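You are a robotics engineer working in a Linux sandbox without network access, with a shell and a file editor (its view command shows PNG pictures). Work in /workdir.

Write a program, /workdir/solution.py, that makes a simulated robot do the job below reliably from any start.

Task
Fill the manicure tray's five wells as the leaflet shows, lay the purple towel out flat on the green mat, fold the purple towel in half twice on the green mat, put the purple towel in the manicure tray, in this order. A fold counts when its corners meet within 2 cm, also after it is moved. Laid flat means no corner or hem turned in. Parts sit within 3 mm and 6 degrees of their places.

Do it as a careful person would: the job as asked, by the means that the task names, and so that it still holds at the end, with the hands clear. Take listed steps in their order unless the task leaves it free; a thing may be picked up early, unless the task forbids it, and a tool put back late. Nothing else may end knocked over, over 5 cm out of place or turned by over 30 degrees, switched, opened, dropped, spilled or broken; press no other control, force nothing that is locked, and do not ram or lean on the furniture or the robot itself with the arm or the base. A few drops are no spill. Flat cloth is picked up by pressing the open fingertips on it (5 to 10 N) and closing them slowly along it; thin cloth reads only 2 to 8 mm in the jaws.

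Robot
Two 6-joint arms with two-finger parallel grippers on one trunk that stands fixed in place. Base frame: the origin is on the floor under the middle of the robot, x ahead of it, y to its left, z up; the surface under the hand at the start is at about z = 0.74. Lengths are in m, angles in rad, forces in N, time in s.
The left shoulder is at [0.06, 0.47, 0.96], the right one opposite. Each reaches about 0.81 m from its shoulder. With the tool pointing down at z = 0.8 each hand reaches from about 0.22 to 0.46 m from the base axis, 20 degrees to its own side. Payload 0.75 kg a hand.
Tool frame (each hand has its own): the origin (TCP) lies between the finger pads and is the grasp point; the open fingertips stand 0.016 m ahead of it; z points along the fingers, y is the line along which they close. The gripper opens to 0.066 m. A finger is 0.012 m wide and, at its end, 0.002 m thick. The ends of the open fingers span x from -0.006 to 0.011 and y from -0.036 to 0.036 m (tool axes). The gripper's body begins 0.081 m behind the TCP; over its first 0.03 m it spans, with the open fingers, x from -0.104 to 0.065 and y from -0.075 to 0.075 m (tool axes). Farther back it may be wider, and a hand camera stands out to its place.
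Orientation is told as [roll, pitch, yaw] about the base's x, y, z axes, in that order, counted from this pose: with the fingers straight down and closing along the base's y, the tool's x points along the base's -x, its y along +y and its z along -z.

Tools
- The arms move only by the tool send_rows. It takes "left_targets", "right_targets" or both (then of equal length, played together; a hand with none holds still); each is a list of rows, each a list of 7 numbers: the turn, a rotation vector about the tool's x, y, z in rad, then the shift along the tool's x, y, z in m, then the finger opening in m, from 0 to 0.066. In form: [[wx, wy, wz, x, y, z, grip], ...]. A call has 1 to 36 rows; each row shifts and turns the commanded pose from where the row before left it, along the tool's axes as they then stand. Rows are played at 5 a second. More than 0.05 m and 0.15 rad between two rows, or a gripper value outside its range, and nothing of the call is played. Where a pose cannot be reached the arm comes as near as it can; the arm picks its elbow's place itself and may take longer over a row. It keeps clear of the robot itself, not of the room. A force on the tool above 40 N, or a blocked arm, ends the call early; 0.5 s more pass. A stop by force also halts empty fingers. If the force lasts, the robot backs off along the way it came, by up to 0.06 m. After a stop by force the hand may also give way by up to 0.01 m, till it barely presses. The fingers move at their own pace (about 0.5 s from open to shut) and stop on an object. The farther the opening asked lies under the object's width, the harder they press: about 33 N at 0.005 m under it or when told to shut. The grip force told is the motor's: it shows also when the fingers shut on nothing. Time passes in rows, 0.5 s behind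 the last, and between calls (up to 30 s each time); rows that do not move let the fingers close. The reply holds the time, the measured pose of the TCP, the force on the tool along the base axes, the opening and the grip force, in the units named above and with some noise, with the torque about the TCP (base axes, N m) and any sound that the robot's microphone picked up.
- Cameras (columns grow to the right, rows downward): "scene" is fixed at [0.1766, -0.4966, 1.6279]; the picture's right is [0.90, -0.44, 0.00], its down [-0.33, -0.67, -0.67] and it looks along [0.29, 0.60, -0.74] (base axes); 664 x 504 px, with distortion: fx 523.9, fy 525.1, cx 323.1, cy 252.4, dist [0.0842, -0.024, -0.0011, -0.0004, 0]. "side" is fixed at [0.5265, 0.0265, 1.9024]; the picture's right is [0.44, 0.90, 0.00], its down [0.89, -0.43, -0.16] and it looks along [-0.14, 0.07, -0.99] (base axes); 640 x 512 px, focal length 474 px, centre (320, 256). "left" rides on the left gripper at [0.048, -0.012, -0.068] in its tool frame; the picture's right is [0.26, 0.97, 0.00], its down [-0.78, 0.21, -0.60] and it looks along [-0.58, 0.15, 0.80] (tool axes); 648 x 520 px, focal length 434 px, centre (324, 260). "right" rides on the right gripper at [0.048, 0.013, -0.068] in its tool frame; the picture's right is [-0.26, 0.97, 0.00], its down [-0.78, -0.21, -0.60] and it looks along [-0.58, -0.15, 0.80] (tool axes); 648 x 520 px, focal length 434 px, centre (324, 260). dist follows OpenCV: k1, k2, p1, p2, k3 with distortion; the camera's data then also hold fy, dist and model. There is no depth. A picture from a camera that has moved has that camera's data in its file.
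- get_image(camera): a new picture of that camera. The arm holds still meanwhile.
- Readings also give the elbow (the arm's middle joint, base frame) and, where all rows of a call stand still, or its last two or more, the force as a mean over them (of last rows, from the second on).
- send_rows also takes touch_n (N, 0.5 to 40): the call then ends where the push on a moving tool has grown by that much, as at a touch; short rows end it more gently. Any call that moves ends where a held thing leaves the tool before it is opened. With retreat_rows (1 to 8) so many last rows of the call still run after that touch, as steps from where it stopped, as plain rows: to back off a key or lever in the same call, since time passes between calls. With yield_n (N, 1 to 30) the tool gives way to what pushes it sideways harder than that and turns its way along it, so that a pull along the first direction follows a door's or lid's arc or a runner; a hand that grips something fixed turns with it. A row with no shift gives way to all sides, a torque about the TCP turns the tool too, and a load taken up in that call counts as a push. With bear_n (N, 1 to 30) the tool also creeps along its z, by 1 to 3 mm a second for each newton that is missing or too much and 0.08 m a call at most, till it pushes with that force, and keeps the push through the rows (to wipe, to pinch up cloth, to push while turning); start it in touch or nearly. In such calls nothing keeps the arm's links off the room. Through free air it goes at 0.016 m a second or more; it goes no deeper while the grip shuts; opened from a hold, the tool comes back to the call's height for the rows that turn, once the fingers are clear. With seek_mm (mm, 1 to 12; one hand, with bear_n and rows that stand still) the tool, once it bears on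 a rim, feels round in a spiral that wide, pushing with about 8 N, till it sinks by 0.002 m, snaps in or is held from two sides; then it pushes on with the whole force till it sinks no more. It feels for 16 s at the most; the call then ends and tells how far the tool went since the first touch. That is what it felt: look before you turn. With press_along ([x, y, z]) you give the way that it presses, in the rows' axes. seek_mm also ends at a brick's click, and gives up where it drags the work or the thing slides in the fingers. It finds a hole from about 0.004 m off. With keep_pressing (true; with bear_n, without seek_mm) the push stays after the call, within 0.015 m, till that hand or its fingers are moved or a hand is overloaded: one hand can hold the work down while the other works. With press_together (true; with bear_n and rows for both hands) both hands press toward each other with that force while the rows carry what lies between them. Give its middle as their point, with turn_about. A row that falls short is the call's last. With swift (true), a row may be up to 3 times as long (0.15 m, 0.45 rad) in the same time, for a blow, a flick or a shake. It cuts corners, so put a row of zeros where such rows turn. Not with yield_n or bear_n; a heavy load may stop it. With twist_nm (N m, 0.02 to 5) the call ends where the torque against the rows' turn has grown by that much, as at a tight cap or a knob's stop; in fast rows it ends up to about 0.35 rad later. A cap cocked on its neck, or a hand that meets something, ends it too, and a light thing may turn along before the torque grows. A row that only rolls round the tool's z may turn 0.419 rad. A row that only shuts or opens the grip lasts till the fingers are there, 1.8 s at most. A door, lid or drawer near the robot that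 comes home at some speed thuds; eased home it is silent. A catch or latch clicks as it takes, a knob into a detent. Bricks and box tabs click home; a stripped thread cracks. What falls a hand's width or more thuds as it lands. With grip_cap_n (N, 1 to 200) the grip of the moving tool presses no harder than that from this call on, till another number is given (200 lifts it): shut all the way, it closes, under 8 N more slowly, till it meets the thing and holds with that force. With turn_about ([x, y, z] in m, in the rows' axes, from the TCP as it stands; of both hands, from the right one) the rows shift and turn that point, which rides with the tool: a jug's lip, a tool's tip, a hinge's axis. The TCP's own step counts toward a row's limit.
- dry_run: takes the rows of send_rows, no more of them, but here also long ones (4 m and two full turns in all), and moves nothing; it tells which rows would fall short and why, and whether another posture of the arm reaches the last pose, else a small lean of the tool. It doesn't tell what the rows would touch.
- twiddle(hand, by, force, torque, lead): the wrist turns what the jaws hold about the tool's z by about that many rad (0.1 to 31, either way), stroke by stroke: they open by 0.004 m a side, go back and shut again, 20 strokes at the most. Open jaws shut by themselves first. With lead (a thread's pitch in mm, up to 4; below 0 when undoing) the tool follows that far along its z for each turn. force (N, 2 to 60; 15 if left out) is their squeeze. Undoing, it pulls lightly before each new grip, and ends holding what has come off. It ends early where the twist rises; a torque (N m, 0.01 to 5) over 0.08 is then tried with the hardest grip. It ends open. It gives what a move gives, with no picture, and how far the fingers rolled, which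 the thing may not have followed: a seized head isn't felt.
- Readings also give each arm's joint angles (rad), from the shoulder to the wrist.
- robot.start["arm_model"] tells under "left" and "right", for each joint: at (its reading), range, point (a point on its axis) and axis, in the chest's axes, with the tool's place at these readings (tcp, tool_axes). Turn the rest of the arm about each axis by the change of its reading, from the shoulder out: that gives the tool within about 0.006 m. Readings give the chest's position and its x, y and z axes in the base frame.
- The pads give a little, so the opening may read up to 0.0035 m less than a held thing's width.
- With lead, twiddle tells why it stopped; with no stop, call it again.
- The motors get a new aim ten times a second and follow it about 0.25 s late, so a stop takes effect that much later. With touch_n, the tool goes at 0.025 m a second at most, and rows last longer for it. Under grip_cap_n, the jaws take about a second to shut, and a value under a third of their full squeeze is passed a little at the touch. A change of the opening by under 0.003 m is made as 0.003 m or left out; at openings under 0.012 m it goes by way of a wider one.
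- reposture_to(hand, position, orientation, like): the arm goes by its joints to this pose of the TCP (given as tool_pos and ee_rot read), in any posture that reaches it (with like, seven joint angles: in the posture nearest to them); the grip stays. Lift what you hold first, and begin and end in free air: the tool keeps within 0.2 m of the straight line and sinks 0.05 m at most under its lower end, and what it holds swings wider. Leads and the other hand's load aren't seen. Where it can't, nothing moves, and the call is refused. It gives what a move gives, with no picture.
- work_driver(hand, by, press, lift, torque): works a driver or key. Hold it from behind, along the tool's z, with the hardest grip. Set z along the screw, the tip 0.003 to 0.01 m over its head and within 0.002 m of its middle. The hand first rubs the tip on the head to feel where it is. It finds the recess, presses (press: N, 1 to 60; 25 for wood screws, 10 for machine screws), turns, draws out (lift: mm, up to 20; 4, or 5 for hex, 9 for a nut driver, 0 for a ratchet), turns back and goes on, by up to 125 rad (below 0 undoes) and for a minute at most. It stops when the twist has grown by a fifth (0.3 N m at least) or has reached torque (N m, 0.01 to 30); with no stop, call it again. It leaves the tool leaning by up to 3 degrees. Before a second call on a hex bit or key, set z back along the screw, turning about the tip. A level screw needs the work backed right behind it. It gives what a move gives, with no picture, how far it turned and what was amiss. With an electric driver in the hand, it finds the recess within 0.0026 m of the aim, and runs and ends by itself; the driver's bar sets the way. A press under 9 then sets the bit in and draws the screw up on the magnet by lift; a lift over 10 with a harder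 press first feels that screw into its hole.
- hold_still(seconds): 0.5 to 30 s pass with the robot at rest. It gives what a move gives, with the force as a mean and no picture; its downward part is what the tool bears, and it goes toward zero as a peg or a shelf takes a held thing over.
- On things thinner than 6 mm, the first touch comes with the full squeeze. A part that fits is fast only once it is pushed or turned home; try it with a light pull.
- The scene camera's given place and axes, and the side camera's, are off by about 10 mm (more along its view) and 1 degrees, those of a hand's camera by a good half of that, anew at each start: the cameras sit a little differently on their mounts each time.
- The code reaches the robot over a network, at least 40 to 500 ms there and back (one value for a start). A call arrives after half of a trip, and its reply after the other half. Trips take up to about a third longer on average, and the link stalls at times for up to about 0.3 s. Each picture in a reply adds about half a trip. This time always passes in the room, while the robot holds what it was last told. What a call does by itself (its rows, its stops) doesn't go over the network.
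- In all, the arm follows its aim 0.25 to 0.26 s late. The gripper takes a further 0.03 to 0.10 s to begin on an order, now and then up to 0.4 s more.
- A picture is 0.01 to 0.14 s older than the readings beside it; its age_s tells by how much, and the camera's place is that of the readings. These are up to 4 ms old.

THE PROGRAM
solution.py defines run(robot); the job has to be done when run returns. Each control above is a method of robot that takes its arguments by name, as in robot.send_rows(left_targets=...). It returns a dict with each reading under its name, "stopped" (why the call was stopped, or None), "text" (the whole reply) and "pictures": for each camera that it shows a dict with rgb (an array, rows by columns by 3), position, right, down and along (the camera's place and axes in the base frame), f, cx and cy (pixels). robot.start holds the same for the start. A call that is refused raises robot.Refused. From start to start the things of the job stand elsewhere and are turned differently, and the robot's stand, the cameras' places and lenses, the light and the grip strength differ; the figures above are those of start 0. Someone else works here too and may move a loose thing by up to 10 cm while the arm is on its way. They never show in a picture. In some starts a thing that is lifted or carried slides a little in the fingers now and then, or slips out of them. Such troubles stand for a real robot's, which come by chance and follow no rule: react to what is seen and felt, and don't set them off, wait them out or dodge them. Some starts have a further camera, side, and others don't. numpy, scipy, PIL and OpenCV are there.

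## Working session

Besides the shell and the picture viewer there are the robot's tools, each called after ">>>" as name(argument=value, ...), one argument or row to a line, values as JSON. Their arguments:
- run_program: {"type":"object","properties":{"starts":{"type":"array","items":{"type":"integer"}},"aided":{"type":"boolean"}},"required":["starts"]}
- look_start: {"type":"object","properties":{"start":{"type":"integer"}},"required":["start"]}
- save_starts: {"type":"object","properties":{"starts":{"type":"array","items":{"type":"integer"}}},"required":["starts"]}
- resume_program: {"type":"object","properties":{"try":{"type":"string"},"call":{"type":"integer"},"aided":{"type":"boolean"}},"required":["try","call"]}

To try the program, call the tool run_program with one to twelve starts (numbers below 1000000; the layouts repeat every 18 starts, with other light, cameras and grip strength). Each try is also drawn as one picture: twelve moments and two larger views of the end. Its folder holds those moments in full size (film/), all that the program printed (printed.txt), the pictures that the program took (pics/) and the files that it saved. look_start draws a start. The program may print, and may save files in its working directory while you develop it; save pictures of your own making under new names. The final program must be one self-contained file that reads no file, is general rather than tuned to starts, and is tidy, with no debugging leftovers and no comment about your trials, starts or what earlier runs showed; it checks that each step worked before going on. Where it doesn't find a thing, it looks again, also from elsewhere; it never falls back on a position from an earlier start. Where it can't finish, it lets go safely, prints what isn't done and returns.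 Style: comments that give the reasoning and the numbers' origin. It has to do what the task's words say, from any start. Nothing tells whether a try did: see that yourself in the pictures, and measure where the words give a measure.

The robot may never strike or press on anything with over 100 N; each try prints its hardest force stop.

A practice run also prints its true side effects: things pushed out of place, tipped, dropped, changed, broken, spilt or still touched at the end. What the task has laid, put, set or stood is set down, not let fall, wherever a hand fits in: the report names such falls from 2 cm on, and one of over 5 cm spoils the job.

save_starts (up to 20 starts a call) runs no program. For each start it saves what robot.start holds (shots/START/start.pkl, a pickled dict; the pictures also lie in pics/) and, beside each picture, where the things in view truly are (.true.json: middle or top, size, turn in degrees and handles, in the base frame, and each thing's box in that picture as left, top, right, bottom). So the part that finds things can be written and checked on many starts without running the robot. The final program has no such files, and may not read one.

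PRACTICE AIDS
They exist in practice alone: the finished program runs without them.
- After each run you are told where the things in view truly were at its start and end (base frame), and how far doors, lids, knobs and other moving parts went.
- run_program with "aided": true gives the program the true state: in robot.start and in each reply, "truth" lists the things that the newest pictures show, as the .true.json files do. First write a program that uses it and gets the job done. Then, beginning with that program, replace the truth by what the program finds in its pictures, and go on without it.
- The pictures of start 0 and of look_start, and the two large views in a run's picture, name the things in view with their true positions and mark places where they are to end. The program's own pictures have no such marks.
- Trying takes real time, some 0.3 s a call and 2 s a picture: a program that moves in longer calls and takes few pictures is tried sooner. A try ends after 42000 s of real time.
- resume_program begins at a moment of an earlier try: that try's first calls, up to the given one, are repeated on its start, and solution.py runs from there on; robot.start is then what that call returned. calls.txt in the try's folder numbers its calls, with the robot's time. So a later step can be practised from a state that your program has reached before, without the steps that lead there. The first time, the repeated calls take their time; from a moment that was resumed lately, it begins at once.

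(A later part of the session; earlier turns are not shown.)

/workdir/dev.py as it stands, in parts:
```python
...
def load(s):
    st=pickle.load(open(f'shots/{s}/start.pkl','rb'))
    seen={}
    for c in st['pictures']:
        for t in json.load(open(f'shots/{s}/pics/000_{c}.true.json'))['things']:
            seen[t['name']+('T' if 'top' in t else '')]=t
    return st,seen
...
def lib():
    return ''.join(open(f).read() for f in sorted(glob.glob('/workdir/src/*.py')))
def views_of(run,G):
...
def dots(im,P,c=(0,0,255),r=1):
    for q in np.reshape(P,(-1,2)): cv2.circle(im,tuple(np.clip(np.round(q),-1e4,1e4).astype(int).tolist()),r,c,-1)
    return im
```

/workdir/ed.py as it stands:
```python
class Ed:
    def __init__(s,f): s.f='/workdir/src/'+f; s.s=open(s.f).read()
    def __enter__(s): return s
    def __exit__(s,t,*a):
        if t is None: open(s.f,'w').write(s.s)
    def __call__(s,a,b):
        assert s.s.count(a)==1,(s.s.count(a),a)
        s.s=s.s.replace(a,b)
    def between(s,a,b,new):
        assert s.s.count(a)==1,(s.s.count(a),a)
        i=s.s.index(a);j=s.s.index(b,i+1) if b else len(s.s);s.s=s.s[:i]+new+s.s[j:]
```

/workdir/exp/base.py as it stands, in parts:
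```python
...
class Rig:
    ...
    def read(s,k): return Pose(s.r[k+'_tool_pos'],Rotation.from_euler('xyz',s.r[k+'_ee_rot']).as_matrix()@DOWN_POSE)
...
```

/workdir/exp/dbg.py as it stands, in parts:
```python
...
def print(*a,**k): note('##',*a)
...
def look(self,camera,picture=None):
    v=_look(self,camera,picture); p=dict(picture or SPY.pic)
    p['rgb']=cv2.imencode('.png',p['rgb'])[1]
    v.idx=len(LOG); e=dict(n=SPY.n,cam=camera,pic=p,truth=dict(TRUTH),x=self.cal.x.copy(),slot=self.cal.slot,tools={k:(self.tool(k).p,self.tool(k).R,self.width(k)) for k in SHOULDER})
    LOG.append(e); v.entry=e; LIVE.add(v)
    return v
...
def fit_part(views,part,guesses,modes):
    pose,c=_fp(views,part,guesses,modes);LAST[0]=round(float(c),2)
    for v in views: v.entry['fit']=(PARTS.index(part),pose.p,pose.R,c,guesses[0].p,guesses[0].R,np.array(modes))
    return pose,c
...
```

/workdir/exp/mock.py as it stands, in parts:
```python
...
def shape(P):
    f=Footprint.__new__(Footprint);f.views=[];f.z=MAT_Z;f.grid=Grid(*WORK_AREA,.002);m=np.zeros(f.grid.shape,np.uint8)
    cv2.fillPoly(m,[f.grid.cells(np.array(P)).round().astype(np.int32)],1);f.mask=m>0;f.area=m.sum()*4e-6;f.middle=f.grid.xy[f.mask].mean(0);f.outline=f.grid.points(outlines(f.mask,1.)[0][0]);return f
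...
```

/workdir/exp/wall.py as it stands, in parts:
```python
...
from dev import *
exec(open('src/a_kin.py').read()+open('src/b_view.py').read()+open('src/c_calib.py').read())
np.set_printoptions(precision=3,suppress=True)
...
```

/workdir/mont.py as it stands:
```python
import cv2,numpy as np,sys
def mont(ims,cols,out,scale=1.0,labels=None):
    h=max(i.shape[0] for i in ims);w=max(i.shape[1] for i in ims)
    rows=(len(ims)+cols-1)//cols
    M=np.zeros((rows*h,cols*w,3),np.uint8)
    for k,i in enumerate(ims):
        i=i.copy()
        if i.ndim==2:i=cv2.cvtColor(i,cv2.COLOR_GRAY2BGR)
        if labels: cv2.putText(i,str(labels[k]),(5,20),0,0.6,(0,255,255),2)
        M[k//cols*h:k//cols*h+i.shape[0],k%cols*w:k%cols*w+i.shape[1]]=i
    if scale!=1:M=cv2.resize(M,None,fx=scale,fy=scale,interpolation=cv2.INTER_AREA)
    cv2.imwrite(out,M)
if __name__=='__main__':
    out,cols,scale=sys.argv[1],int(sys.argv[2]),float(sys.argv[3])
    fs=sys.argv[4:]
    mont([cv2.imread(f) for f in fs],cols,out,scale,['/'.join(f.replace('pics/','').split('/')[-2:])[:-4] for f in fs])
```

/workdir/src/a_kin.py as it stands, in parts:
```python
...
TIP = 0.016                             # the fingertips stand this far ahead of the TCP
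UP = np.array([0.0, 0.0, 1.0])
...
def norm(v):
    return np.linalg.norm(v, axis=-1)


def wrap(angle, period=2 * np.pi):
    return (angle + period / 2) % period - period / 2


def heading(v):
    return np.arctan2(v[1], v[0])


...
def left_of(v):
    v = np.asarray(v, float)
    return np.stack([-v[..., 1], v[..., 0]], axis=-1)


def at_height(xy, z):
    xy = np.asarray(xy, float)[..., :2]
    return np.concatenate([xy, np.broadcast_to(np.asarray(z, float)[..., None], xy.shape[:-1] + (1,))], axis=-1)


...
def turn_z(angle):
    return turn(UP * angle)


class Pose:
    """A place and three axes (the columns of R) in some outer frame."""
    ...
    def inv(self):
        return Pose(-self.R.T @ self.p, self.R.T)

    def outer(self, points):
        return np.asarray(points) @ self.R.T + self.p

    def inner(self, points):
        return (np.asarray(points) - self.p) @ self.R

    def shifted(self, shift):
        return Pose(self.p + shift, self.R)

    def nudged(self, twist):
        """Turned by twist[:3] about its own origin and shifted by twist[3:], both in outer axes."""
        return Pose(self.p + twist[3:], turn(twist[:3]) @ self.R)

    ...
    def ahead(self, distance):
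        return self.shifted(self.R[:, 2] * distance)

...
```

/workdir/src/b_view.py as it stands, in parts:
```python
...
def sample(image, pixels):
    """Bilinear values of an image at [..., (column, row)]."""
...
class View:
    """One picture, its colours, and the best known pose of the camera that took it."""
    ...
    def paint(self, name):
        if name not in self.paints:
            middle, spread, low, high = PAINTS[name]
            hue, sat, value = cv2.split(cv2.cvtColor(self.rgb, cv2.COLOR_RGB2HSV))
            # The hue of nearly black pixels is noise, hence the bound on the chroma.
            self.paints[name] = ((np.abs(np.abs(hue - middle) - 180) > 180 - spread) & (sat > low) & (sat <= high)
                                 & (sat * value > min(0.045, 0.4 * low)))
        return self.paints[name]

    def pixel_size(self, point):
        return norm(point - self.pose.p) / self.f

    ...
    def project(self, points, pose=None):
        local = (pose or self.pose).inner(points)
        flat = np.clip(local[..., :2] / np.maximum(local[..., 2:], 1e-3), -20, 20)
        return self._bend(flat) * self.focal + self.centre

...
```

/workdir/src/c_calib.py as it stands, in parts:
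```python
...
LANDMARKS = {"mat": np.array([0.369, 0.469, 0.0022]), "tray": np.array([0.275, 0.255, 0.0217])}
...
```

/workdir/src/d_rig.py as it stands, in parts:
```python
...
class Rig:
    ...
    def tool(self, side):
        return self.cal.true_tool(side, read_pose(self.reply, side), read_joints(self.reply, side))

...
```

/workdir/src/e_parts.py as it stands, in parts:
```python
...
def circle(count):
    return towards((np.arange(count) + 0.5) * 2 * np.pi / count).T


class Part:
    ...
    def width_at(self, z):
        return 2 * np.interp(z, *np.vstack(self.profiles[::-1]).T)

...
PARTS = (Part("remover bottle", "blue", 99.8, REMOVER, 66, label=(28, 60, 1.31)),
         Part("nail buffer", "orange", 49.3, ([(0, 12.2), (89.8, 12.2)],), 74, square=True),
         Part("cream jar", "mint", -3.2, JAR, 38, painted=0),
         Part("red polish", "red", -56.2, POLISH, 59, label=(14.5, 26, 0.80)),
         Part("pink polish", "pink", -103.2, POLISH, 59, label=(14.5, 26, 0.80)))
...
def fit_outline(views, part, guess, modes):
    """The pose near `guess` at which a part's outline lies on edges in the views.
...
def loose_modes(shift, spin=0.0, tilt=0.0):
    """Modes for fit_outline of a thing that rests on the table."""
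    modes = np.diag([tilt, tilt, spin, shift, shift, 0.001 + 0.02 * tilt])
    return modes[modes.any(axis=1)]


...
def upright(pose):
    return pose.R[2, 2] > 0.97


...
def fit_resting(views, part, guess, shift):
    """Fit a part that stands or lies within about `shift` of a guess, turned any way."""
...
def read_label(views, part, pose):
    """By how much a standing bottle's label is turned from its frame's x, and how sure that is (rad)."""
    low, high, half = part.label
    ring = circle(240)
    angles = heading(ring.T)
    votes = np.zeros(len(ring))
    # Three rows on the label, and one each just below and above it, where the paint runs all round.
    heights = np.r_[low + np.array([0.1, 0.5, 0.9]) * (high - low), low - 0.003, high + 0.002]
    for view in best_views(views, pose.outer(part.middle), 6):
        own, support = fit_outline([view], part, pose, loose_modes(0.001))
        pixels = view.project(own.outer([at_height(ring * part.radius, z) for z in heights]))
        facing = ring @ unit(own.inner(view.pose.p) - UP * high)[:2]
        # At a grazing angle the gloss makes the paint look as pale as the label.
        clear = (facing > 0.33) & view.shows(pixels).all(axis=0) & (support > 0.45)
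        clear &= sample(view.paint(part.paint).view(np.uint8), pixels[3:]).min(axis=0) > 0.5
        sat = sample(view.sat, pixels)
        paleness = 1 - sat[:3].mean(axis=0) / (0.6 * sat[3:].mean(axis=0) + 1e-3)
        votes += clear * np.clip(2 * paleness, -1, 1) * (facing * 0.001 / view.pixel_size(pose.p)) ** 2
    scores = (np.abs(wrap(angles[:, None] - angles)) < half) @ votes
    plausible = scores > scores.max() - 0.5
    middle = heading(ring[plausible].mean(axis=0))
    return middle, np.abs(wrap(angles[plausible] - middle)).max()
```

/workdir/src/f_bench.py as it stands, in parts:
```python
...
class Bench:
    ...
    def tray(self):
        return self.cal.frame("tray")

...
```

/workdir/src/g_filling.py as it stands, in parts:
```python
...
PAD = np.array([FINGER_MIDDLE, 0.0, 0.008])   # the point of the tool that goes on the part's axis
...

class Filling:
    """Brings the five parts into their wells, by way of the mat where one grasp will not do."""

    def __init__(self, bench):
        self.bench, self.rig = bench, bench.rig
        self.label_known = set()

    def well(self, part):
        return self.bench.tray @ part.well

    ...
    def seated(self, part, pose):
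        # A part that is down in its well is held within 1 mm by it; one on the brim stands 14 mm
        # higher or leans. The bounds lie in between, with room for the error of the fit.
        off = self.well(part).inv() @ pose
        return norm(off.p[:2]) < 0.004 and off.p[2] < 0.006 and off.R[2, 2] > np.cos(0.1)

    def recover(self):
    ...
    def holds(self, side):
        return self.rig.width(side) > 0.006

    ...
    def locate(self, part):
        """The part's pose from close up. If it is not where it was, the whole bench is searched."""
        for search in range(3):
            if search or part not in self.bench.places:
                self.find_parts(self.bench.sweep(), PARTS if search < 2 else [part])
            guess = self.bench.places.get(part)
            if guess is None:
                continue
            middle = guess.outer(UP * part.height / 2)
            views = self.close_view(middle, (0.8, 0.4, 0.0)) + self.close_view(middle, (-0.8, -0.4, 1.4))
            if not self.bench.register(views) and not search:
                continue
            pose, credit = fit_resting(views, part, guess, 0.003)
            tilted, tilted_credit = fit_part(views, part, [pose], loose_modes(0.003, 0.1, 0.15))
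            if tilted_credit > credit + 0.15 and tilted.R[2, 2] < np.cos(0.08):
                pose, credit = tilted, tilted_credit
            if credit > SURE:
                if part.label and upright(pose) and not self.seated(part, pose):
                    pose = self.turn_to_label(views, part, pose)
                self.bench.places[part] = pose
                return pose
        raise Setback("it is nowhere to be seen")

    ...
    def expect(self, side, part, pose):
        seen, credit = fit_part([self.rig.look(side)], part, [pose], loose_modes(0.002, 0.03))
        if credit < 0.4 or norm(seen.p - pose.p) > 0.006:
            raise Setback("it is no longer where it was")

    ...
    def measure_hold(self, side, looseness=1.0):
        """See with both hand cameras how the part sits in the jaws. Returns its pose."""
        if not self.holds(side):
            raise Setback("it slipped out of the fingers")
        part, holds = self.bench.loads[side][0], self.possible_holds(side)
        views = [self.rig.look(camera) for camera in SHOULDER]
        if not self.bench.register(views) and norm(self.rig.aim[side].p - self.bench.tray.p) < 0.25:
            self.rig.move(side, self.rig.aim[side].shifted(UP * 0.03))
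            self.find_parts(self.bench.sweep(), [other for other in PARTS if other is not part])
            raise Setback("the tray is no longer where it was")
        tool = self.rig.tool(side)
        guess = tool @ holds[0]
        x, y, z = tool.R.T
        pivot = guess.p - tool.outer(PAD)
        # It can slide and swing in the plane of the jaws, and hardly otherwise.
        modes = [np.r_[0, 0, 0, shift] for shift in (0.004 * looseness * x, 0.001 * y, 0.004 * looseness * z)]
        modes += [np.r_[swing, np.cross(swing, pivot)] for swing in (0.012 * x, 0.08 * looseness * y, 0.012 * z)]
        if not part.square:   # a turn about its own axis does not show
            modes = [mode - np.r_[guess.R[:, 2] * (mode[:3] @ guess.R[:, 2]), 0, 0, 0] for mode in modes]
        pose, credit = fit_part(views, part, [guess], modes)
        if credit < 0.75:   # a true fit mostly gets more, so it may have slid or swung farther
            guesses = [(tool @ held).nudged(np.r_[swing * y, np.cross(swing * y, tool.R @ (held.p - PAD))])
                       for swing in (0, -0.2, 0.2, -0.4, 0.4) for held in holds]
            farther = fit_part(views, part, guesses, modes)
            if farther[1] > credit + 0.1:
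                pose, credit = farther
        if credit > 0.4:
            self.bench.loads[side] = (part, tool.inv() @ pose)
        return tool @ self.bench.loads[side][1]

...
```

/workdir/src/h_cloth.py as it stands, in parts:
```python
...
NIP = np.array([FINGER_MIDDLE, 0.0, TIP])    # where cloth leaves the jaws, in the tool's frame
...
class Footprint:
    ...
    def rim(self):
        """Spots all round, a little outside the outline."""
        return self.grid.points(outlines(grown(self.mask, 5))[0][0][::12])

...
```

```bash
cd /workdir && cat > exp/hold2.py <<'EOF'
from dev import *
import sys
G={};exec(lib(),G);globals().update({k:v for k,v in G.items() if k[:2]!='__'})
np.set_printoptions(precision=1,suppress=True,linewidth=200);cv2.setNumThreads(1)
NM=['remover bottle','nail buffer block','cuticle cream jar','red polish bottle','pink polish bottle']
def mk(e):
    p=dict(e['pic']);p['rgb']=cv2.imdecode(p['rgb'],1)
    v=View(e['cam'],p,e['gains']);v.pose=Pose(*e['pose']);v.hidden=np.unpackbits(e['hidden'])[:v.shape[0]*v.shape[1]].reshape(v.shape)>0
    x=e["x"][e["slot"]["tray"]];v.tray=Pose([x[0],x[1],.74],turn_z(x[2]));v.bgr=p['rgb'][:,:,::-1].copy();return v
def modes_of(tool,guess,part,sh,sw):
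    x,y,z=tool.R.T;pivot=guess.p-tool.outer(PAD)
    m=[np.r_[0,0,0,s] for s in(sh*x,.001*y,sh*z)]+[np.r_[s,np.cross(s,pivot)] for s in(.012*x,sw*y,.012*z)]
    return m if part.square else [k-np.r_[guess.R[:,2]*(k[:3]@guess.R[:,2]),0,0,0] for k in m]
def old(views,tool,held,part,st):
    g=tool@held;m=modes_of(tool,g,part,.004,.08);pose,c=fit_part(views,part,[g],m)
    if c<.5: pose,c=fit_part(views,part,[g.nudged(s*m[4]).shifted(-UP*d) for s in(0,-2.5,2.5,-5,5) for d in(0,.008,.016)],m)
    return (pose if c>.4 else g),c
def new(views,tool,held,part,st):
    g=tool@held;m=modes_of(tool,g,part,.004,.08);y=tool.R[:,1]
    pose,c=fit_part(views,part,[g],modes_of(tool,g,part,.0015,.02));cs=[c]
    p2,c2=fit_part(views,part,[g],m);cs.append(c2)
    if c2>c+.07: pose,c=p2,c2
    if c<.7:
        tips=np.arange(min(held.inner(PAD)[2],part.height)+PAD[2]-TIP,part.height,.006);mis=abs(part.width_at(tips)-st);holds=[held.ahead(tips[0]-t) for t in tips[mis<mis.min()+.005]]
        F=[fit_part(views,part,[(tool@h).nudged(np.r_[s*y,np.cross(s*y,tool.R@(h.p-PAD))])],modes_of(tool,g,part,.003,.07)) for s in(0,-.2,.2,-.4,.4) for h in holds]
        F=[(p,k) for p,k in F if p.inner(tool.outer(NIP))[2]<part.height-.003 and norm(p.inner(tool.outer(PAD))[:2])<.012]
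        if F:
            p3,c3=max(F,key=lambda f:f[1]-5*norm(f[0].p-g.p));cs.append(c3)
            if c3>c+.07+5*norm(p3.p-g.p): pose,c=p3,c3
    return (pose if c>.4 else g),np.round(cs,2).tolist()
D=pickle.load(open('holds.pkl','rb'))
f=globals()[os.environ['F']];R=[]
for d in D:
    e=d['L'][0];k=e['fit'][0];part=PARTS[k];tool=Pose(*e['tools'][d['side']][:2])
    if os.environ.get('P') and str(k) not in os.environ['P']: continue
    if d['first']: held=tool.inv()@Pose(*e['fit'][4:6])
    pose,c=f([mk(x) for x in d['L']],tool,held,part,e['tools'][d['side']][2]);held=tool.inv()@pose
    x=e['x'][e['slot']['mat']];W=Pose([x[0],x[1],.74],turn_z(x[2]))@Pose(at_height(e['truth']['green matT']['top'],.74),np.eye(3)).inv();t=d['L'][1]['truth'][NM[k]]
    err=(pose.outer(UP*part.height/2)-W.outer(t['centre']))*1000;tl=np.degrees(np.arccos(min(1,pose.R[2,2])))
    R.append([k,norm(err[:2]),abs(err[2]),abs(tl-t['tilt'])])
    if R[-1][1]>3 or R[-1][2]>4 or R[-1][3]>5: print(d['run'],d['i'],k,int(d['first']),err,round(tl),t['tilt'],c)
R=np.array(R)
for k in range(5):
    if (R[:,0]==k).any(): print(k,(R[:,0]==k).sum(),*np.percentile(R[R[:,0]==k,1:],[50,90],axis=0))
EOF
(F=old python3 - < exp/hold2.py > /tmp/m1 2>&1 & F=new python3 - < exp/hold2.py > /tmp/m2 2>&1; wait); cat /tmp/m1 | cut -c1-80; echo; cat /tmp/m2
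```

```text
010_start3 88 3 0 [ 1.2  0.7 -2. ] 0 6 0.9833333333333333
010_start4 38 0 0 [ 3.1 -0.3 -2.8] 0 2 0.7916666666666666
010_start4 40 0 0 [ 4.   1.9 -0.8] 1 0 0.8666666666666667
010_start4 124 1 0 [ 3.  -6.4 -3.1] 49 65 0.6060606060606061
010_start4 142 1 1 [ 0.9 -1.3  1.4] 0 179 0.82
010_start4 148 1 1 [-0.1  0.1 -1.2] 1 180 0.916030534351145
010_start4 150 1 0 [-0.4  0.4 -0.5] 1 180 0.8484848484848485
010_start4 152 1 0 [-1.  -0.5 -0.7] 1 180 0.9090909090909091
015_start18 32 0 1 [-0.9  0.3 25.8] 2 0 0.5662650602409639
015_start18 34 0 0 [ 0.8 -1.8 25.5] 5 6 0.5287356321839081
015_start20 66 2 1 [-3.4 -2.5 13.8] 6 1 0.625
015_start20 70 2 0 [-2.4 -2.3  0.8] 16 2 0.7191780821917808
015_start20 72 2 0 [-2.9 -2.4  1. ] 18 1 0.7808219178082192
015_start20 74 2 0 [0.2 0.7 3.4] 13 0 0.7384615384615385
015_start21 70 2 1 [ 1.  -1.6 -1.2] 1 11 0.6842105263157895
015_start21 72 2 0 [ 2.2  0.2 -0.6] 2 10 0.78125
015_start21 74 2 0 [3.  0.7 1.6] 6 7 0.8983050847457628
015_start29 44 0 1 [5.6 6.  2.8] 3 1 0.8958333333333334
015_start29 46 0 0 [5.3 5.6 0.2] 1 4 0.898989898989899
015_start29 48 0 0 [6.1 5.3 1.8] 1 5 0.8673469387755102
015_start29 50 0 0 [6.1 5.5 0.8] 2 3 0.8686868686868687
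015_start29 52 0 0 [6.1 5.5 0.8] 2 4 0.8686868686868687
015_start29 54 0 0 [6.3 5.8 0.6] 2 4 0.8585858585858586
015_start29 56 0 0 [6.1 6.1 0.8] 1 4 0.8585858585858586
015_start29 58 0 0 [6.5 5.5 1.2] 2 4 0.8686868686868687
015_start29 60 0 0 [6.2 5.5 1.7] 1 4 0.8484848484848485
015_start29 62 0 0 [6.2 6.2 0.3] 2 3 0.8877551020408163
015_start29 64 0 0 [4.3 3.3 1.2] 1 1 0.9072164948453608
015_start29 66 0 0 [2.  2.5 0.5] 3 2 0.9375
015_start29 68 0 0 [2.8 2.4 0.5] 6 4 0.9368421052631579
015_start29 70 0 0 [ 2.2  2.7 -0.3] 3 1 0.9052631578947369
015_start29 72 0 0 [1.5 2.8 0.3] 1 1 0.926829268292683
043_start20 80 2 1 [-0.5  0.1 13.4] 6 2 0.5886524822695035
043_start20 82 2 0 [-2.1 -1.7  6.1] 1 11 0.6777777777777778
043_start20 84 2 0 [-2.2 -1.6  6.1] 1 13 0.5742574257425742
043_start20 86 2 0 [-1.4 -1.3  0.2] 1 12 0.5894736842105263
043_start20 88 2 0 [-1.1 -1.4  3. ] 22 4 0.625
043_start20 90 2 0 [ 0.3 -0.  -0.4] 25 20 0.6587301587301587
0 85 [1.  1.4 0.5] [7.9 2.5 2.1]
1 124 [0.9 1.1 0.5] [1.5 1.8 1.4]
2 65 [0.8 0.5 1.1] [2.7 1.8 9.7]
3 56 [0.8 0.5 0.4] [1.5 1.8 1.1]
4 71 [0.6 0.7 0.5] [1.3 1.9 1. ]

010_start3 88 3 0 [ 1.   0.7 -2. ] 0 6 [0.97, 0.97]
010_start4 38 0 0 [ 3.  -0.4 -2.8] 0 2 [0.79, 0.8]
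010_start4 40 0 0 [ 3.6  1.5 -1. ] 0 0 [0.86, 0.87]
010_start4 122 1 0 [ 3.  -0.9 -1.1] 48 49 [0.88, 0.95]
010_start4 124 1 0 [ 0.6  6.7 -7.4] 59 65 [0.57, 0.56, 0.82]
010_start4 142 1 1 [ 1.  -1.2  1.7] 0 179 [0.81, 0.82]
010_start4 148 1 1 [ 0.1  0.1 -1.4] 1 180 [0.92, 0.92]
010_start4 150 1 0 [-0.4  0.4 -0.6] 1 180 [0.82, 0.85]
010_start4 152 1 0 [-0.8 -0.5 -0.5] 1 180 [0.89, 0.91]
010_start4 164 2 0 [-0.6 -0.7 -2.9] 9 0 [0.62, 0.59, 0.73]
010_start5 60 2 1 [-3.7 -3.3  1. ] 22 1 [0.64, 0.64, 0.77]
010_start5 62 2 0 [-3.8 -3.8  1. ] 25 0 [0.58, 0.71]
010_start5 64 2 0 [-5.  -4.  -0.5] 26 0 [0.71, 0.73]
010_start9 46 2 0 [-0.3 -2.4 -3.5] 14 2 [0.6, 0.6, 0.73]
015_start20 74 2 0 [0.2 1.  3.6] 10 0 [0.65, 0.64, 0.79]
015_start21 36 0 1 [ 3.   0.7 -1.5] 0 0 [0.9, 0.93]
015_start21 70 2 1 [ 0.5 -2.2 -1. ] 1 11 [0.68, 0.68, 0.76]
015_start21 72 2 0 [ 0.6 -1.5 -0.4] 1 10 [0.82, 0.76]
015_start21 74 2 0 [ 1.1 -1.5  0.1] 0 7 [0.86, 0.83]
015_start25 69 2 0 [1.2 0.7 0.1] 6 1 [0.56, 0.56, 0.73]
015_start27 42 2 1 [0.2 1.1 4.3] 16 0 [0.64, 0.65, 0.75]
015_start27 44 2 0 [0.2 1.4 4.7] 18 1 [0.71, 0.65]
015_start27 46 2 0 [-0.3  2.2  4.9] 19 0 [0.71, 0.69]
015_start29 44 0 1 [2.  3.  1.9] 1 1 [0.87, 0.9]
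015_start29 46 0 0 [2.6 3.6 0.7] 5 4 [0.88, 0.87]
015_start29 48 0 0 [3.1 3.3 1.3] 3 5 [0.89, 0.93]
015_start29 50 0 0 [2.7 3.2 0. ] 3 3 [0.85, 0.84]
015_start29 52 0 0 [2.8 3.4 0.3] 4 4 [0.87, 0.87]
015_start29 54 0 0 [2.8 3.3 0.1] 4 4 [0.91, 0.89]
015_start29 56 0 0 [2.4 3.1 0.2] 5 4 [0.89, 0.9]
015_start29 58 0 0 [2.6 2.4 0.6] 5 4 [0.92, 0.94]
015_start29 60 0 0 [2.4 2.3 1.1] 6 4 [0.92, 0.94]
015_start29 62 0 0 [ 2.4  3.1 -0.3] 5 3 [0.91, 0.91]
015_start29 64 0 0 [3.  2.2 1.8] 4 1 [0.94, 0.96]
015_start29 66 0 0 [1.9 2.3 0.6] 4 2 [0.94, 0.94]
015_start29 68 0 0 [3.6 2.9 0.5] 4 4 [0.89, 0.94]
015_start29 70 0 0 [ 2.5  3.1 -0.3] 2 1 [0.93, 0.9]
015_start29 72 0 0 [1.7 3.1 0.4] 1 1 [0.94, 0.95]
043_start20 80 2 1 [-1.  -1.2 -0.7] 24 2 [0.49, 0.59, 0.74]
043_start20 82 2 0 [ 0.6 -1.1 -4.1] 23 11 [0.57, 0.62, 0.68]
043_start20 84 2 0 [ 0.7 -0.8 -2.9] 21 13 [0.65, 0.67, 0.68]
043_start20 86 2 0 [ 1.3 -0.1 -4.5] 22 12 [0.58, 0.56, 0.6]
043_start20 88 2 0 [ 2.3  0.9 -4.7] 21 4 [0.54, 0.57, 0.55]
043_start20 90 2 0 [ 0.7  0.  -1.2] 28 20 [0.44, 0.49, 0.58]
043_start24 64 2 0 [-1.4  0.1  4.4] 13 1 [0.7, 0.68, 0.86]
043_start27 42 2 1 [-0.5  0.5  3.6] 10 0 [0.63, 0.62, 0.75]
0 85 [0.9 1.3 0.5] [3.9 2.2 1.2]
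1 124 [0.9 1.1 0.5] [1.4 1.8 1.8]
2 65 [1.1 0.5 1. ] [ 2.3  3.9 16.9]
3 56 [0.8 0.4 0.4] [1.4 1.5 1.1]
4 71 [0.6 0.7 0.4] [1.2 1.9 0.9]
```

```bash
cd /workdir && cat > exp/hold3.py <<'EOF'
exec(open('exp/hold2.py').read().split("f=globals()")[0])
ims=[];lab=[]
for d in D:
    if f"{d['run']}:{d['i']}".replace('start','') not in os.environ['W'].split(): continue
    e=d['L'][0];k=e['fit'][0];part=PARTS[k];tool=Pose(*e['tools'][d['side']][:2]);g=Pose(*e['fit'][4:6]);V=[mk(x) for x in d['L']]
    pose,c=fit_part(V,part,[g],modes_of(tool,g,part,.0015,.02))
    for v in V:
        m=pose.outer(UP*part.height/2);c0=v.project([m])[0];h=part.height*.5+.018;h/=v.pixel_size(m);S=380;s=S/2/h
        M=np.array([[s,0,S/2-s*c0[0]],[0,s,S/2-s*c0[1]]]);im=cv2.warpAffine(v.bgr,M,(S,S),flags=cv2.INTER_CUBIC)
        dots(im,v.project(pose.outer(rim(v,part,pose)[0]))*s+M[:,2],(0,0,255),1);ims.append(im);lab.append(f"{d['run']} {d['i']} {c:.2f}")
mont(ims,4,'v/m.png',1,lab)
EOF
W="010_5:60 015_27:42 043_20:80 043_27:42 015_21:70 043_31:67" python3 - < exp/hold3.py
```

```text
(no output)
```

View /workdir/v/m.png

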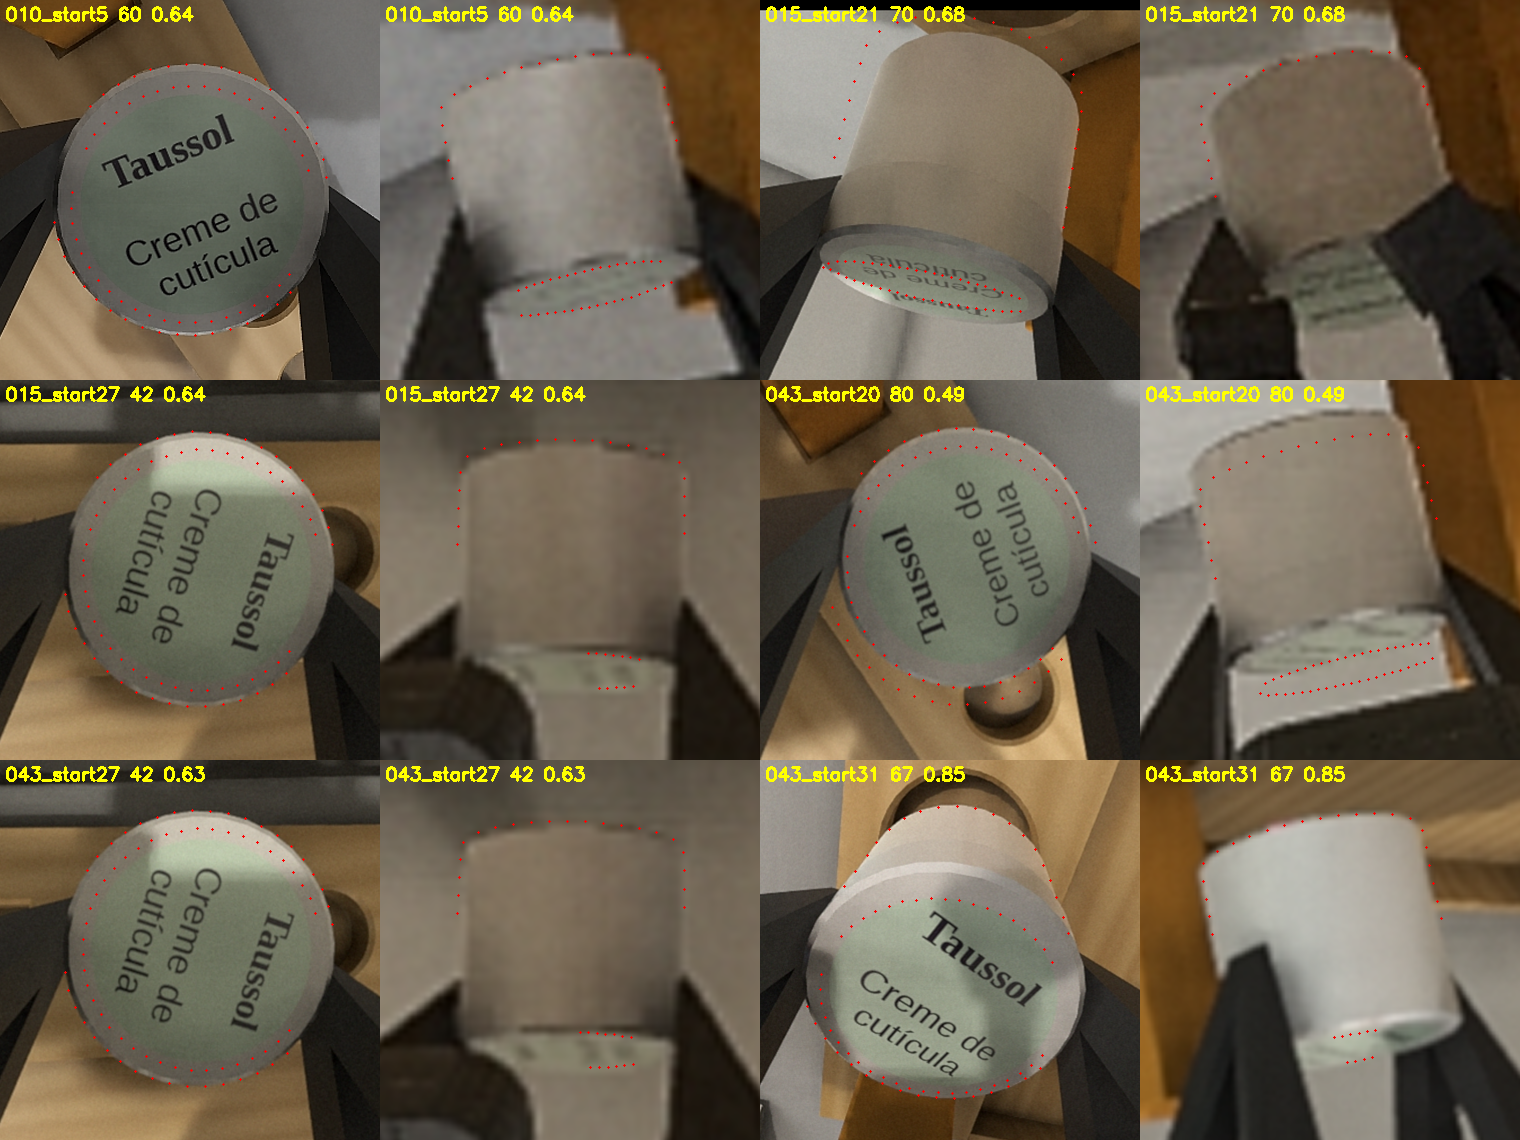

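```bash
cd /workdir && cat > exp/hold4.py <<'EOF'
exec(open('exp/hold2.py').read().split("f=globals()")[0])
part=PARTS[2];rs=np.arange(15,24,.5)/1000;P=[]
for d in D:
    e=d['L'][0]
    if e['fit'][0]!=2 or not d['first'] or d['run'][-2:] in('20','21'): continue
    tool=Pose(*e['tools'][d['side']][:2]);g=Pose(*e['fit'][4:6]);V=[mk(x) for x in d['L']]
    pose,c=fit_part(V,part,[g],modes_of(tool,g,part,.0015,.02));v=V[d['side']=='right']
    col=sample(v.rgb,v.project(pose.outer(at_height(circle(64)*rs[:,None,None],.04))));P.append((col[...,1]/col.sum(-1)).mean(1)*1000-333)
print(rs*1000);print(np.array(P)[::3]);print(np.mean(P,0))
EOF
python3 - < exp/hold4.py
```

```text
[15.  15.5 16.  16.5 17.  17.5 18.  18.5 19.  19.5 20.  20.5 21.  21.5 22.  22.5 23.  23.5]
[[19.7 19.1 19.2 20.  18.5 14.8 10.8  7.5  4.4  0.9  0.5  0.3  0.7  2.7  3.5  4.   3.5  4.1]
 [22.7 22.8 22.9 22.8 22.7 19.4  7.5  1.6  1.5  1.4  1.5  1.6  1.5  1.8  3.   4.4  4.9  4.7]
 [22.4 22.6 22.6 22.8 22.6 19.2  6.5  1.7  1.6  1.7  1.7  1.8  1.6  2.   3.   4.7  5.3  5.1]
 [17.4 18.3 18.2 18.2 17.  13.1  8.9  6.3  3.1 -0.5 -0.7 -0.7  0.1  1.7  2.2  2.   2.   3.1]
 [23.9 23.7 24.2 23.9 23.8 19.9  7.6  2.7  2.9  2.6  2.5  2.4  2.9  2.9  3.   4.8  6.1  6.6]
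 [16.1 16.2 15.4 13.5 10.4  8.6  7.1  5.6  4.1  1.4  0.7  1.9  3.8  4.7  5.9  5.7  6.2  5.8]]
[18.7 18.8 18.5 17.9 16.9 13.9  7.1  3.9  2.6  1.2  1.   1.2  1.8  2.6  3.7  4.6  4.8  5.1]
```

```bash
cd /workdir && python3 - <<'EOF'
from ed import Ed
with Ed('e_parts.py') as r:
    r("[(39.9, 19.3), (40, 19.3)]","[(39.9, 17.9), (40, 17.9)]")
    r("(np.maximum(tick, 1)[:, None] * normals)","(np.maximum(tick, max(noise, 1))[:, None] * normals)")
EOF
(F=old P=2 python3 - < exp/hold2.py > /tmp/m1 2>&1 & F=new python3 - < exp/hold2.py > /tmp/m2 2>&1; wait); cat /tmp/m1 | cut -c1-70; echo; grep -v "start29\|010_start4 1[45]" /tmp/m2
```

```text
015_start21 70 2 1 [ 2.7  0.2 -1. ] 0 11 0.7227722772277227
015_start21 72 2 0 [ 2.9  1.4 -1.3] 4 10 0.8380952380952381
015_start21 74 2 0 [ 3.   0.9 -0.1] 0 7 0.8970588235294118
043_start20 80 2 1 [-0.5 -0.1 13.5] 6 2 0.593103448275862
2 65 [0.6 0.3 0.8] [2.1 1.  2.3]

010_start3 88 3 0 [ 0.9  0.6 -2. ] 0 6 [0.95, 0.97]
010_start4 38 0 0 [ 3.  -0.4 -2.8] 0 2 [0.79, 0.79]
010_start4 40 0 0 [ 3.7  1.6 -1. ] 0 0 [0.86, 0.87]
010_start4 118 1 0 [ 3.  -0.3 -2.2] 47 51 [0.69, 0.88]
010_start4 122 1 0 [ 3.1 -0.9 -1.1] 48 49 [0.9, 0.86]
010_start4 124 1 0 [ 0.7  6.7 -7.5] 59 65 [0.6, 0.6, 0.88]
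015_start21 36 0 1 [ 3.   0.7 -1.5] 0 0 [0.9, 0.92]
015_start21 38 0 0 [ 2.7  1.4 -2.6] 0 1 [0.92, 0.93]
015_start21 40 0 0 [ 3.   0.7 -1.2] 0 2 [0.95, 0.95]
015_start21 70 2 1 [ 1.5 -1.1  0.2] 1 11 [0.71, 0.72]
015_start21 72 2 0 [ 2.9  1.4 -1.2] 4 10 [0.74, 0.91]
015_start21 74 2 0 [3.3 1.1 0.7] 3 7 [0.91, 0.88]
043_start20 88 2 0 [ 1.1  1.4 -0.5] 11 4 [1.0, 1.0]
0 85 [1.  1.3 0.4] [3.9 2.2 1.6]
1 124 [0.9 1.1 0.5] [1.4 1.8 1.8]
2 65 [0.6 0.3 0.7] [1.8 1.  2.1]
3 56 [0.8 0.4 0.5] [1.5 1.6 1.2]
4 71 [0.6 0.7 0.5] [1.2 1.9 0.9]
```

```bash
cd /workdir && python3 - <<'EOF'
from ed import Ed
with Ed('g_filling.py') as r:
    r('''class Filling:
''','''def fit_held(views, part, tool, holds, looseness):
    """Fit a part in the jaws. It is taken to sit as in the first of the holds, unless another pose fits clearly better."""
    def fit(held, swung, slide, swing):
        x, y, z = tool.R.T
        pivot = tool.R @ (held.p - PAD)
        guess = (tool @ held).nudged(np.r_[swung * y, np.cross(swung * y, pivot)])
        # It slides and swings in the plane of the jaws, and little otherwise.
        modes = [np.r_[0, 0, 0, shift] for shift in (slide * x, 0.001 * y, slide * z)]
        modes += [swing * np.r_[axis, np.cross(axis, pivot)] for axis in (0.4 * x, y, 0.4 * z)]
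        if not part.square:   # a turn about its own axis does not show
            modes = [mode - np.r_[guess.R[:, 2] * (mode[:3] @ guess.R[:, 2]), 0, 0, 0] for mode in modes]
        return fit_part(views, part, [guess], modes)

    pose, credit = fit(holds[0], 0.0, 0.0015 * looseness, 0.02 * looseness)
    others = [fit(holds[0], 0.0, 0.004, 0.08)]
    if max(credit, others[0][1]) < 0.75:   # a true fit mostly gets more
        others += [fit(held, swung, 0.003, 0.1) for held in holds for swung in (0, -0.2, 0.2, -0.4, 0.4)]
    merits = [other_credit - credit - 0.04 - 6 * norm(other.p - pose.p) for other, other_credit in others]
    return others[np.argmax(merits)] if max(merits) > 0 else (pose, credit)


class Filling:
''')
    r.between("        guess = tool @ holds[0]\n","        if credit > 0.4:\n            self.bench.loads","        pose, credit = fit_held(views, part, tool, holds, looseness)\n")
    r('''                if part.label and upright(pose) and not self.seated(part, pose):
''','''                if part.label and upright(pose):
''')
    r('''        return norm(off.p[:2]) < 0.004 and off.p[2] < 0.006 and off.R[2, 2] > np.cos(0.1)
''','''        askew = part in self.label_known and abs(heading(off.R[:, 0])) > 0.08   # 6 degrees less the error of reading
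        return norm(off.p[:2]) < 0.004 and off.p[2] < 0.006 and off.R[2, 2] > np.cos(0.1) and not askew
''')
    r('''        seen, credit = fit_part([self.rig.look(side)], part, [pose], loose_modes(0.002, 0.03))
        if credit < 0.4 or''','''        seen, support = fit_outline([self.rig.look(side)], part, pose, loose_modes(0.002, 0.03))
        if support < 0.45 or''')
with Ed('e_parts.py') as r:
    r('''low - 0.003, high + 0.002]
''','''high + 0.002, low - 0.003]
    if np.all(np.abs(views[0].tray.inner(pose.p)) < LANDMARKS["tray"] * [0.5, 0.5, 0.7]):
        heights = heights[:-1]   # a well hides the lowest row
''')
with Ed('b_view.py') as r:
    r('''                                 & (sat * value > min(0.045, 0.4 * low)))
''','''                                 & (sat * value > min(0.045, 0.4 * low)))
            if high < 0.2:   # strong light bleaches a pale paint
                self.paints[name] |= self.rgb[..., 1] > 0.98 * self.gains[1]
''')
s=open('exp/hold2.py').read()
s=s.replace("D=pickle.load","""def src(views,tool,held,part,st):
    tips=np.arange(min(held.inner(PAD)[2],part.height)+PAD[2]-TIP,part.height,.006);mis=abs(part.width_at(tips)-st);holds=[held.ahead(tips[0]-t) for t in tips[mis<mis.min()+.005]]
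    p,c=fit_held(views,part,tool,holds,1.);return (p if c>.4 else tool@held),round(c,2)
D=pickle.load""");open('exp/hold2.py','w').write(s)
EOF
cat > exp/loc.py <<'EOF'
from dev import *
G={};exec(lib(),G);globals().update({k:v for k,v in G.items() if k[:2]!='__'})
np.set_printoptions(precision=1,suppress=True,linewidth=200);cv2.setNumThreads(1)
NM=['remover bottle','nail buffer block','cuticle cream jar','red polish bottle','pink polish bottle']
out=[];J=[]
for run in sorted(os.listdir('runs')):
    if run[:3] not in('010','015','043'): continue
    V=views_of(run,G);L=V.log;i=0
    while i<len(L)-2:
        i+=1;e,f=L[i],L[i+1]
        if not('fit' in e and 'fit' in f and e['cam']==f['cam'] and np.array_equal(e['fit'][1],f['fit'][1]) and i>24): continue
        k=e['fit'][0];part=PARTS[k];vs=[V[i],V[i+1]];well=vs[0].tray@part.well;t=f['truth'][NM[k]];i+=1
        if norm(e['fit'][1]-well.p)>.015: continue
        pose,c=fit_resting(vs,part,well,.003)
        if part.label:
            a,d=read_label(vs,part,pose);out.append('%d:%.0f/%.0f'%(k,np.degrees(wrap(heading(pose.R[:,0])+a-np.radians(t['yaw']-90)-e['x'][e['slot']['mat']][2])),np.degrees(d)))
        if k==2: J.append((round(c,2),t['tilt']))
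print(*out);print(*J)
EOF
(python3 - < exp/loc.py > /tmp/m1 2>&1 & F=src python3 - < exp/hold2.py > /tmp/m2 2>&1; wait); cat /tmp/m1; echo; grep -v "start29\|010_start4 1[45]" /tmp/m2
```

```text
0:0/0 3:-1/2 4:-106/64 0:10/25 3:35/56 4:54/66 0:3/2 3:1/1 4:2/3 0:1/1 3:1/0 4:1/1 0:2/0 3:1/0 4:0/1 0:-0/1 4:1/1 3:-0/1 0:3/2 3:2/1 4:1/2 0:2/2 3:0/1 4:2/2 0:1/0 3:0/1 4:-0/2 0:-1/1 4:2/1 3:-2/1 0:3/2 3:1/1 4:0/1 0:0/0 3:-2/1 4:-96/65 0:3/1 3:1/1 4:-0/1 0:0/0 3:-3/2 4:-83/58 0:3/2 0:2/1 3:1/1 4:-170/53 0:-1/1 4:2/1 3:-0/0 0:0/0 3:-3/1 4:-96/68 0:7/22 3:32/53 4:54/66
(0.78, 0) (1.0, 0) (1.0, 0) (0.95, 0) (1.0, 0) (0.91, 0) (0.99, 0) (1.0, 0) (0.92, 0) (0.85, 0) (0.99, 0) (1.0, 0) (0.98, 0) (0.81, 0) (1.0, 0) (0.54, 11) (0.43, 24) (1.0, 0)

010_start3 88 3 0 [ 1.   0.6 -2. ] 0 6 0.95
010_start4 38 0 0 [ 3.  -0.4 -2.8] 0 2 0.8
010_start4 40 0 0 [ 3.7  1.6 -1. ] 0 0 0.86
010_start4 122 1 0 [ 3.6 -1.5 -1.2] 48 49 0.92
010_start4 124 1 0 [ 1.  5. -6.] 60 65 0.86
015_start21 38 0 0 [ 2.7  1.4 -2.6] 0 1 0.93
015_start21 40 0 0 [ 3.   0.7 -1.2] 0 2 0.95
043_start20 88 2 0 [ 1.1  1.4 -0.5] 11 4 1.0
0 85 [0.9 1.3 0.4] [3.7 2.2 1.7]
1 124 [0.9 1.1 0.5] [1.4 1.8 1.6]
2 65 [0.6 0.3 0.6] [1.9 1.  1.9]
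3 56 [0.8 0.5 0.5] [1.4 1.6 1.1]
4 71 [0.6 0.7 0.4] [1.2 1.9 0.9]
```

```bash
cd /workdir && python3 - <<'EOF'
from ed import Ed
with Ed('g_filling.py') as r:
    r('''            tilted, tilted_credit = fit_part(views, part, [pose], loose_modes(0.003, 0.1, 0.15))
''','''            cocked = [pose.nudged(np.r_[0.3 * axis, 0, 0.004 * left_of(axis), 0.006]) for axis in circle(6)]
            tilted, tilted_credit = fit_part(views, part, [pose] + cocked * (credit < 0.75), loose_modes(0.003, 0.1, 0.15))
''')
    r("cocked * (credit < 0.75)","cocked * int(credit < 0.75)")
EOF
for s in 18 19 24 27 33; do echo == $s; grep -B4 "## towel" runs/043_start$s/notes.txt | grep -v "!!\|^--" | cut -c1-150; done
```

```text
== 18
[584 1332s v185] flat? True [321.8 -51.6] [617.5 -41. ] [610.7 354. ] [316.  346.1] [4.4 4.8 7.8 2.3]
[584 1332s v185] quad [321.8 -51.6] [617.5 -41. ] [610.7 354. ] [316.  346.1]
[584 1332s v185] CKPT fold_lengthwise
[587 1341s v185] ## towel: the move was stopped: stopped in row 3 (right hand): the arm was blocked; the commanded pose is now the measured one
[635 1411s v193]    shut r w0.0 nip[487 -29 160] miss[-4 -3 25] l w0.0 nip[394 273 150] miss[ -3 -16  22] 
[636 1413s v193]    up r w0.0 nip[488 -28 161] miss[0 0 0] l w0.0 nip[399 277 141] miss[0 0 0] 
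[636 1413s v193] ## towel: the towel is not in the fingers
== 19
[472 918s v158] footprint 0.0312 454,629:95 488,484:97 655,655:104 671,510:110 | 467,626,17 461,622,28 475,628,30 478,626,9 open 0.26 top 35
[472 918s v158] flat? False [486.5 485. ] [675.7 505.3] [659.2 659.9] [453.5 633. ] [1.2 6.2 5.7 3.2]
[472 918s v158] CKPT open_out
[477 929s v158] ## towel: the move was stopped: stopped in row 5 (left hand): the force on the tool passed its limit at 40 N (the readings are from af
== 24
[312 527s v114] footprint 0.0793 156,744:19 331,-95:84 419,118:143 393,284:148 | 335,-99,9 378,244,6 354,221,279 302,161,9 open 0.3 top 278
[316 536s v114]    down r w37.7 nip[331 -81   3] miss[-1 -3 -7] 
[317 539s v114]    shut r w0.0 nip[330 -67   2] miss[-4  2 -7] 
[318 541s v114]    up r w0.0 nip[323 -71  36] miss[ 3  5 12] 
[318 541s v114] ## towel: the towel is not in the fingers
[516 994s v166] footprint 0.0302 428,372:105 436,575:111 559,374:111 569,563:114 | 420,376,10 427,370,20 428,377,31 418,387,9 open 0.26 top 41
[516 994s v166] flat? False [418.  369.6] [573.7 370.5] [577.5 567.9] [427.  580.2] [ 8.8 13.5  8.5 10.4]
[516 994s v166] CKPT open_out
[521 1005s v166] ## towel: the move was stopped: stopped in row 5 (left hand): the force on the tool passed its limit at 42 N (the readings are from a
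[533 1027s v169] footprint 0.0302 428,370:104 434,573:109 559,372:113 569,561:114 | 420,374,11 427,368,20 430,376,30 418,385,9 open 0.26 top 40
[533 1027s v169] flat? False [418.6 367.8] [573.7 369.1] [575.6 567.7] [424.9 577.2] [ 8.2 13.1  8.  10. ]
[533 1027s v169] CKPT open_out
[538 1038s v169] ## towel: the move was stopped: stopped in row 5 (left hand): the force on the tool passed its limit at 45 N (the readings are from a
== 27
[514 971s v163]    stretched l w4.8 nip[258 246 332] miss[-4  2  2] r w3.0 nip[ 255 -115  331] miss[-1 -5  3] 
[515 978s v163]    draped l w4.8 nip[633 244  19] miss[0 3 4] r w2.7 nip[ 631 -114   27] miss[ 2 -6 -4] 
[516 979s v163]    open l w22.8 nip[634 245  19] miss[0 2 4] r w20.7 nip[ 632 -114   27] miss[ 2 -5 -4] 
[517 981s v163] ## towel: the move was stopped: stopped in row 6 (left hand): the force on the tool passed its limit at 40 N (the readings are from af
== 33
[675 1381s v213] quad [273.9  65.6] [304.5 -37.3] [569.5  93.1] [468.6 163.7]
[675 1381s v213] CKPT stow
[680 1393s v213]    down l w65.6 nip[300  66   3] miss[ 0  1 -1] 
[681 1397s v213] ## towel: the move was stopped: stopped in row 18 (left hand): the force on the tool passed its limit at 40 N (the readings are from 
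[694 1423s v217] flat? False [271.   71.5] [312.  -26.5] [526.1 162.9] [538.1 142.8] [83.5 20.   8.3  6.2]
[694 1423s v217] CKPT open_out
[699 1435s v217]    down r w46.0 nip[342 -22   5] miss[-1 -1 -8] 
[700 1437s v217] ## towel: the move was stopped: stopped in row 6 (right hand): the force on the tool passed its limit at 40 N (the readings are from 
```

```bash
cd /workdir && sed -n '/^\[584 1332s v185\] CKPT/,$p' runs/043_start18/notes.txt | cut -c1-330 | head -12; sed -n 586,592p runs/043_start18/calls.txt | cut -c1-200; grep "^\[517" runs/043_start27/notes.txt | cut -c1-500; sed -n '/^\[292/,/^\[312/p' runs/043_start24/notes.txt | cut -c1-170| tail -5; C=1 python3 show.py 4 0.5 043_24 112 113 164 165 043_18 183 184 043_27 163 164
```

```text
[584 1332s v185] CKPT fold_lengthwise
[587 1341s v185] !! send_rows stopped in row 3 (right hand): the arm was blocked; the commanded pose is now the measured one {'stopped in row 3 (right hand)': 'the arm was blocked; the commanded pose is now the measured one'}
[587 1341s v185] ## towel: the move was stopped: stopped in row 3 (right hand): the arm was blocked; the commanded pose is now the measured one
[588 1343s v185]    open l w53.9 nip[465 330  32] miss[0 0 0] r w55.7 nip[482 -21 145] miss[1 0 4] 
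[595 1354s v185] !! send_rows None {'right hand out of reach, approached as far as the arm can': 'row 2 (row 2: joint 3 at its end (1 is at the shoulder); short by 0.011 m and 0.035 rad)'}
[600 1360s v185] !! send_rows None {'right hand out of reach, approached as far as the arm can': 'row 3 (row 3: joint 3 at its end (1 is at the shoulder); short by 0.005 m and 0.07 rad)'}
[602 1360s v187] footprint 0.1179 609,359:82 318,347:96 322,-47:101 615,-37:111 312,180:115 316,85:141 | 619,-36,6 604,351,18 314,349,6 323,-48,7 open 1.0 top 18
[607 1369s v187] !! send_rows None {'right hand out of reach, approached as far as the arm can': 'row 3 (row 3: joint 3 at its end (1 is at the shoulder); short by 0.035 m and 0.07 rad)'}
[609 1369s v189] footprint 0.1195 609,359:83 322,-47:101 320,347:103 615,-35:105 | 619,-36,6 604,351,18 314,349,6 323,-48,7 open 1.0 top 18
[614 1378s v189] !! send_rows None {'right hand out of reach, approached as far as the arm can': 'row 4 (row 4: joint 3 at its end (1 is at the shoulder); short by 0.012 m and 0.14 rad)'}
[616 1378s v191] footprint 0.1193 609,359:80 322,-47:101 320,347:102 615,-35:107 | 619,-36,6 604,351,18 314,349,6 323,-48,7 open 1.0 top 18
[621 1387s v191] !! send_rows None {'right hand out of reach, approached as far as the arm can': 'row 3 (row 3: joint 3 at its end (1 is at the shoulder); short by 0.014 m and 0.14 rad)'}
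586 1339.4 s send_rows
587 1341.4 s send_rows
588 1342.8 s send_rows
589 1345.4 s send_rows
590 1346.8 s send_rows
591 1348.3 s send_rows
592 1349.5 s reposture_to
[517 981s v163] !! send_rows stopped in row 6 (left hand): the force on the tool passed its limit at 40 N (the readings are from after the stop); the commanded pose is now the measured one {'stopped in row 6 (left hand)': 'the force on the tool passed its limit at 40 N (the readings are from after the stop); the commanded pose is now the measured one'}
[517 981s v163] ## towel: the move was stopped: stopped in row 6 (left hand): the force on the tool passed its limit at 40 N (the readings are from after the stop); the commanded pose is now the measured one
```

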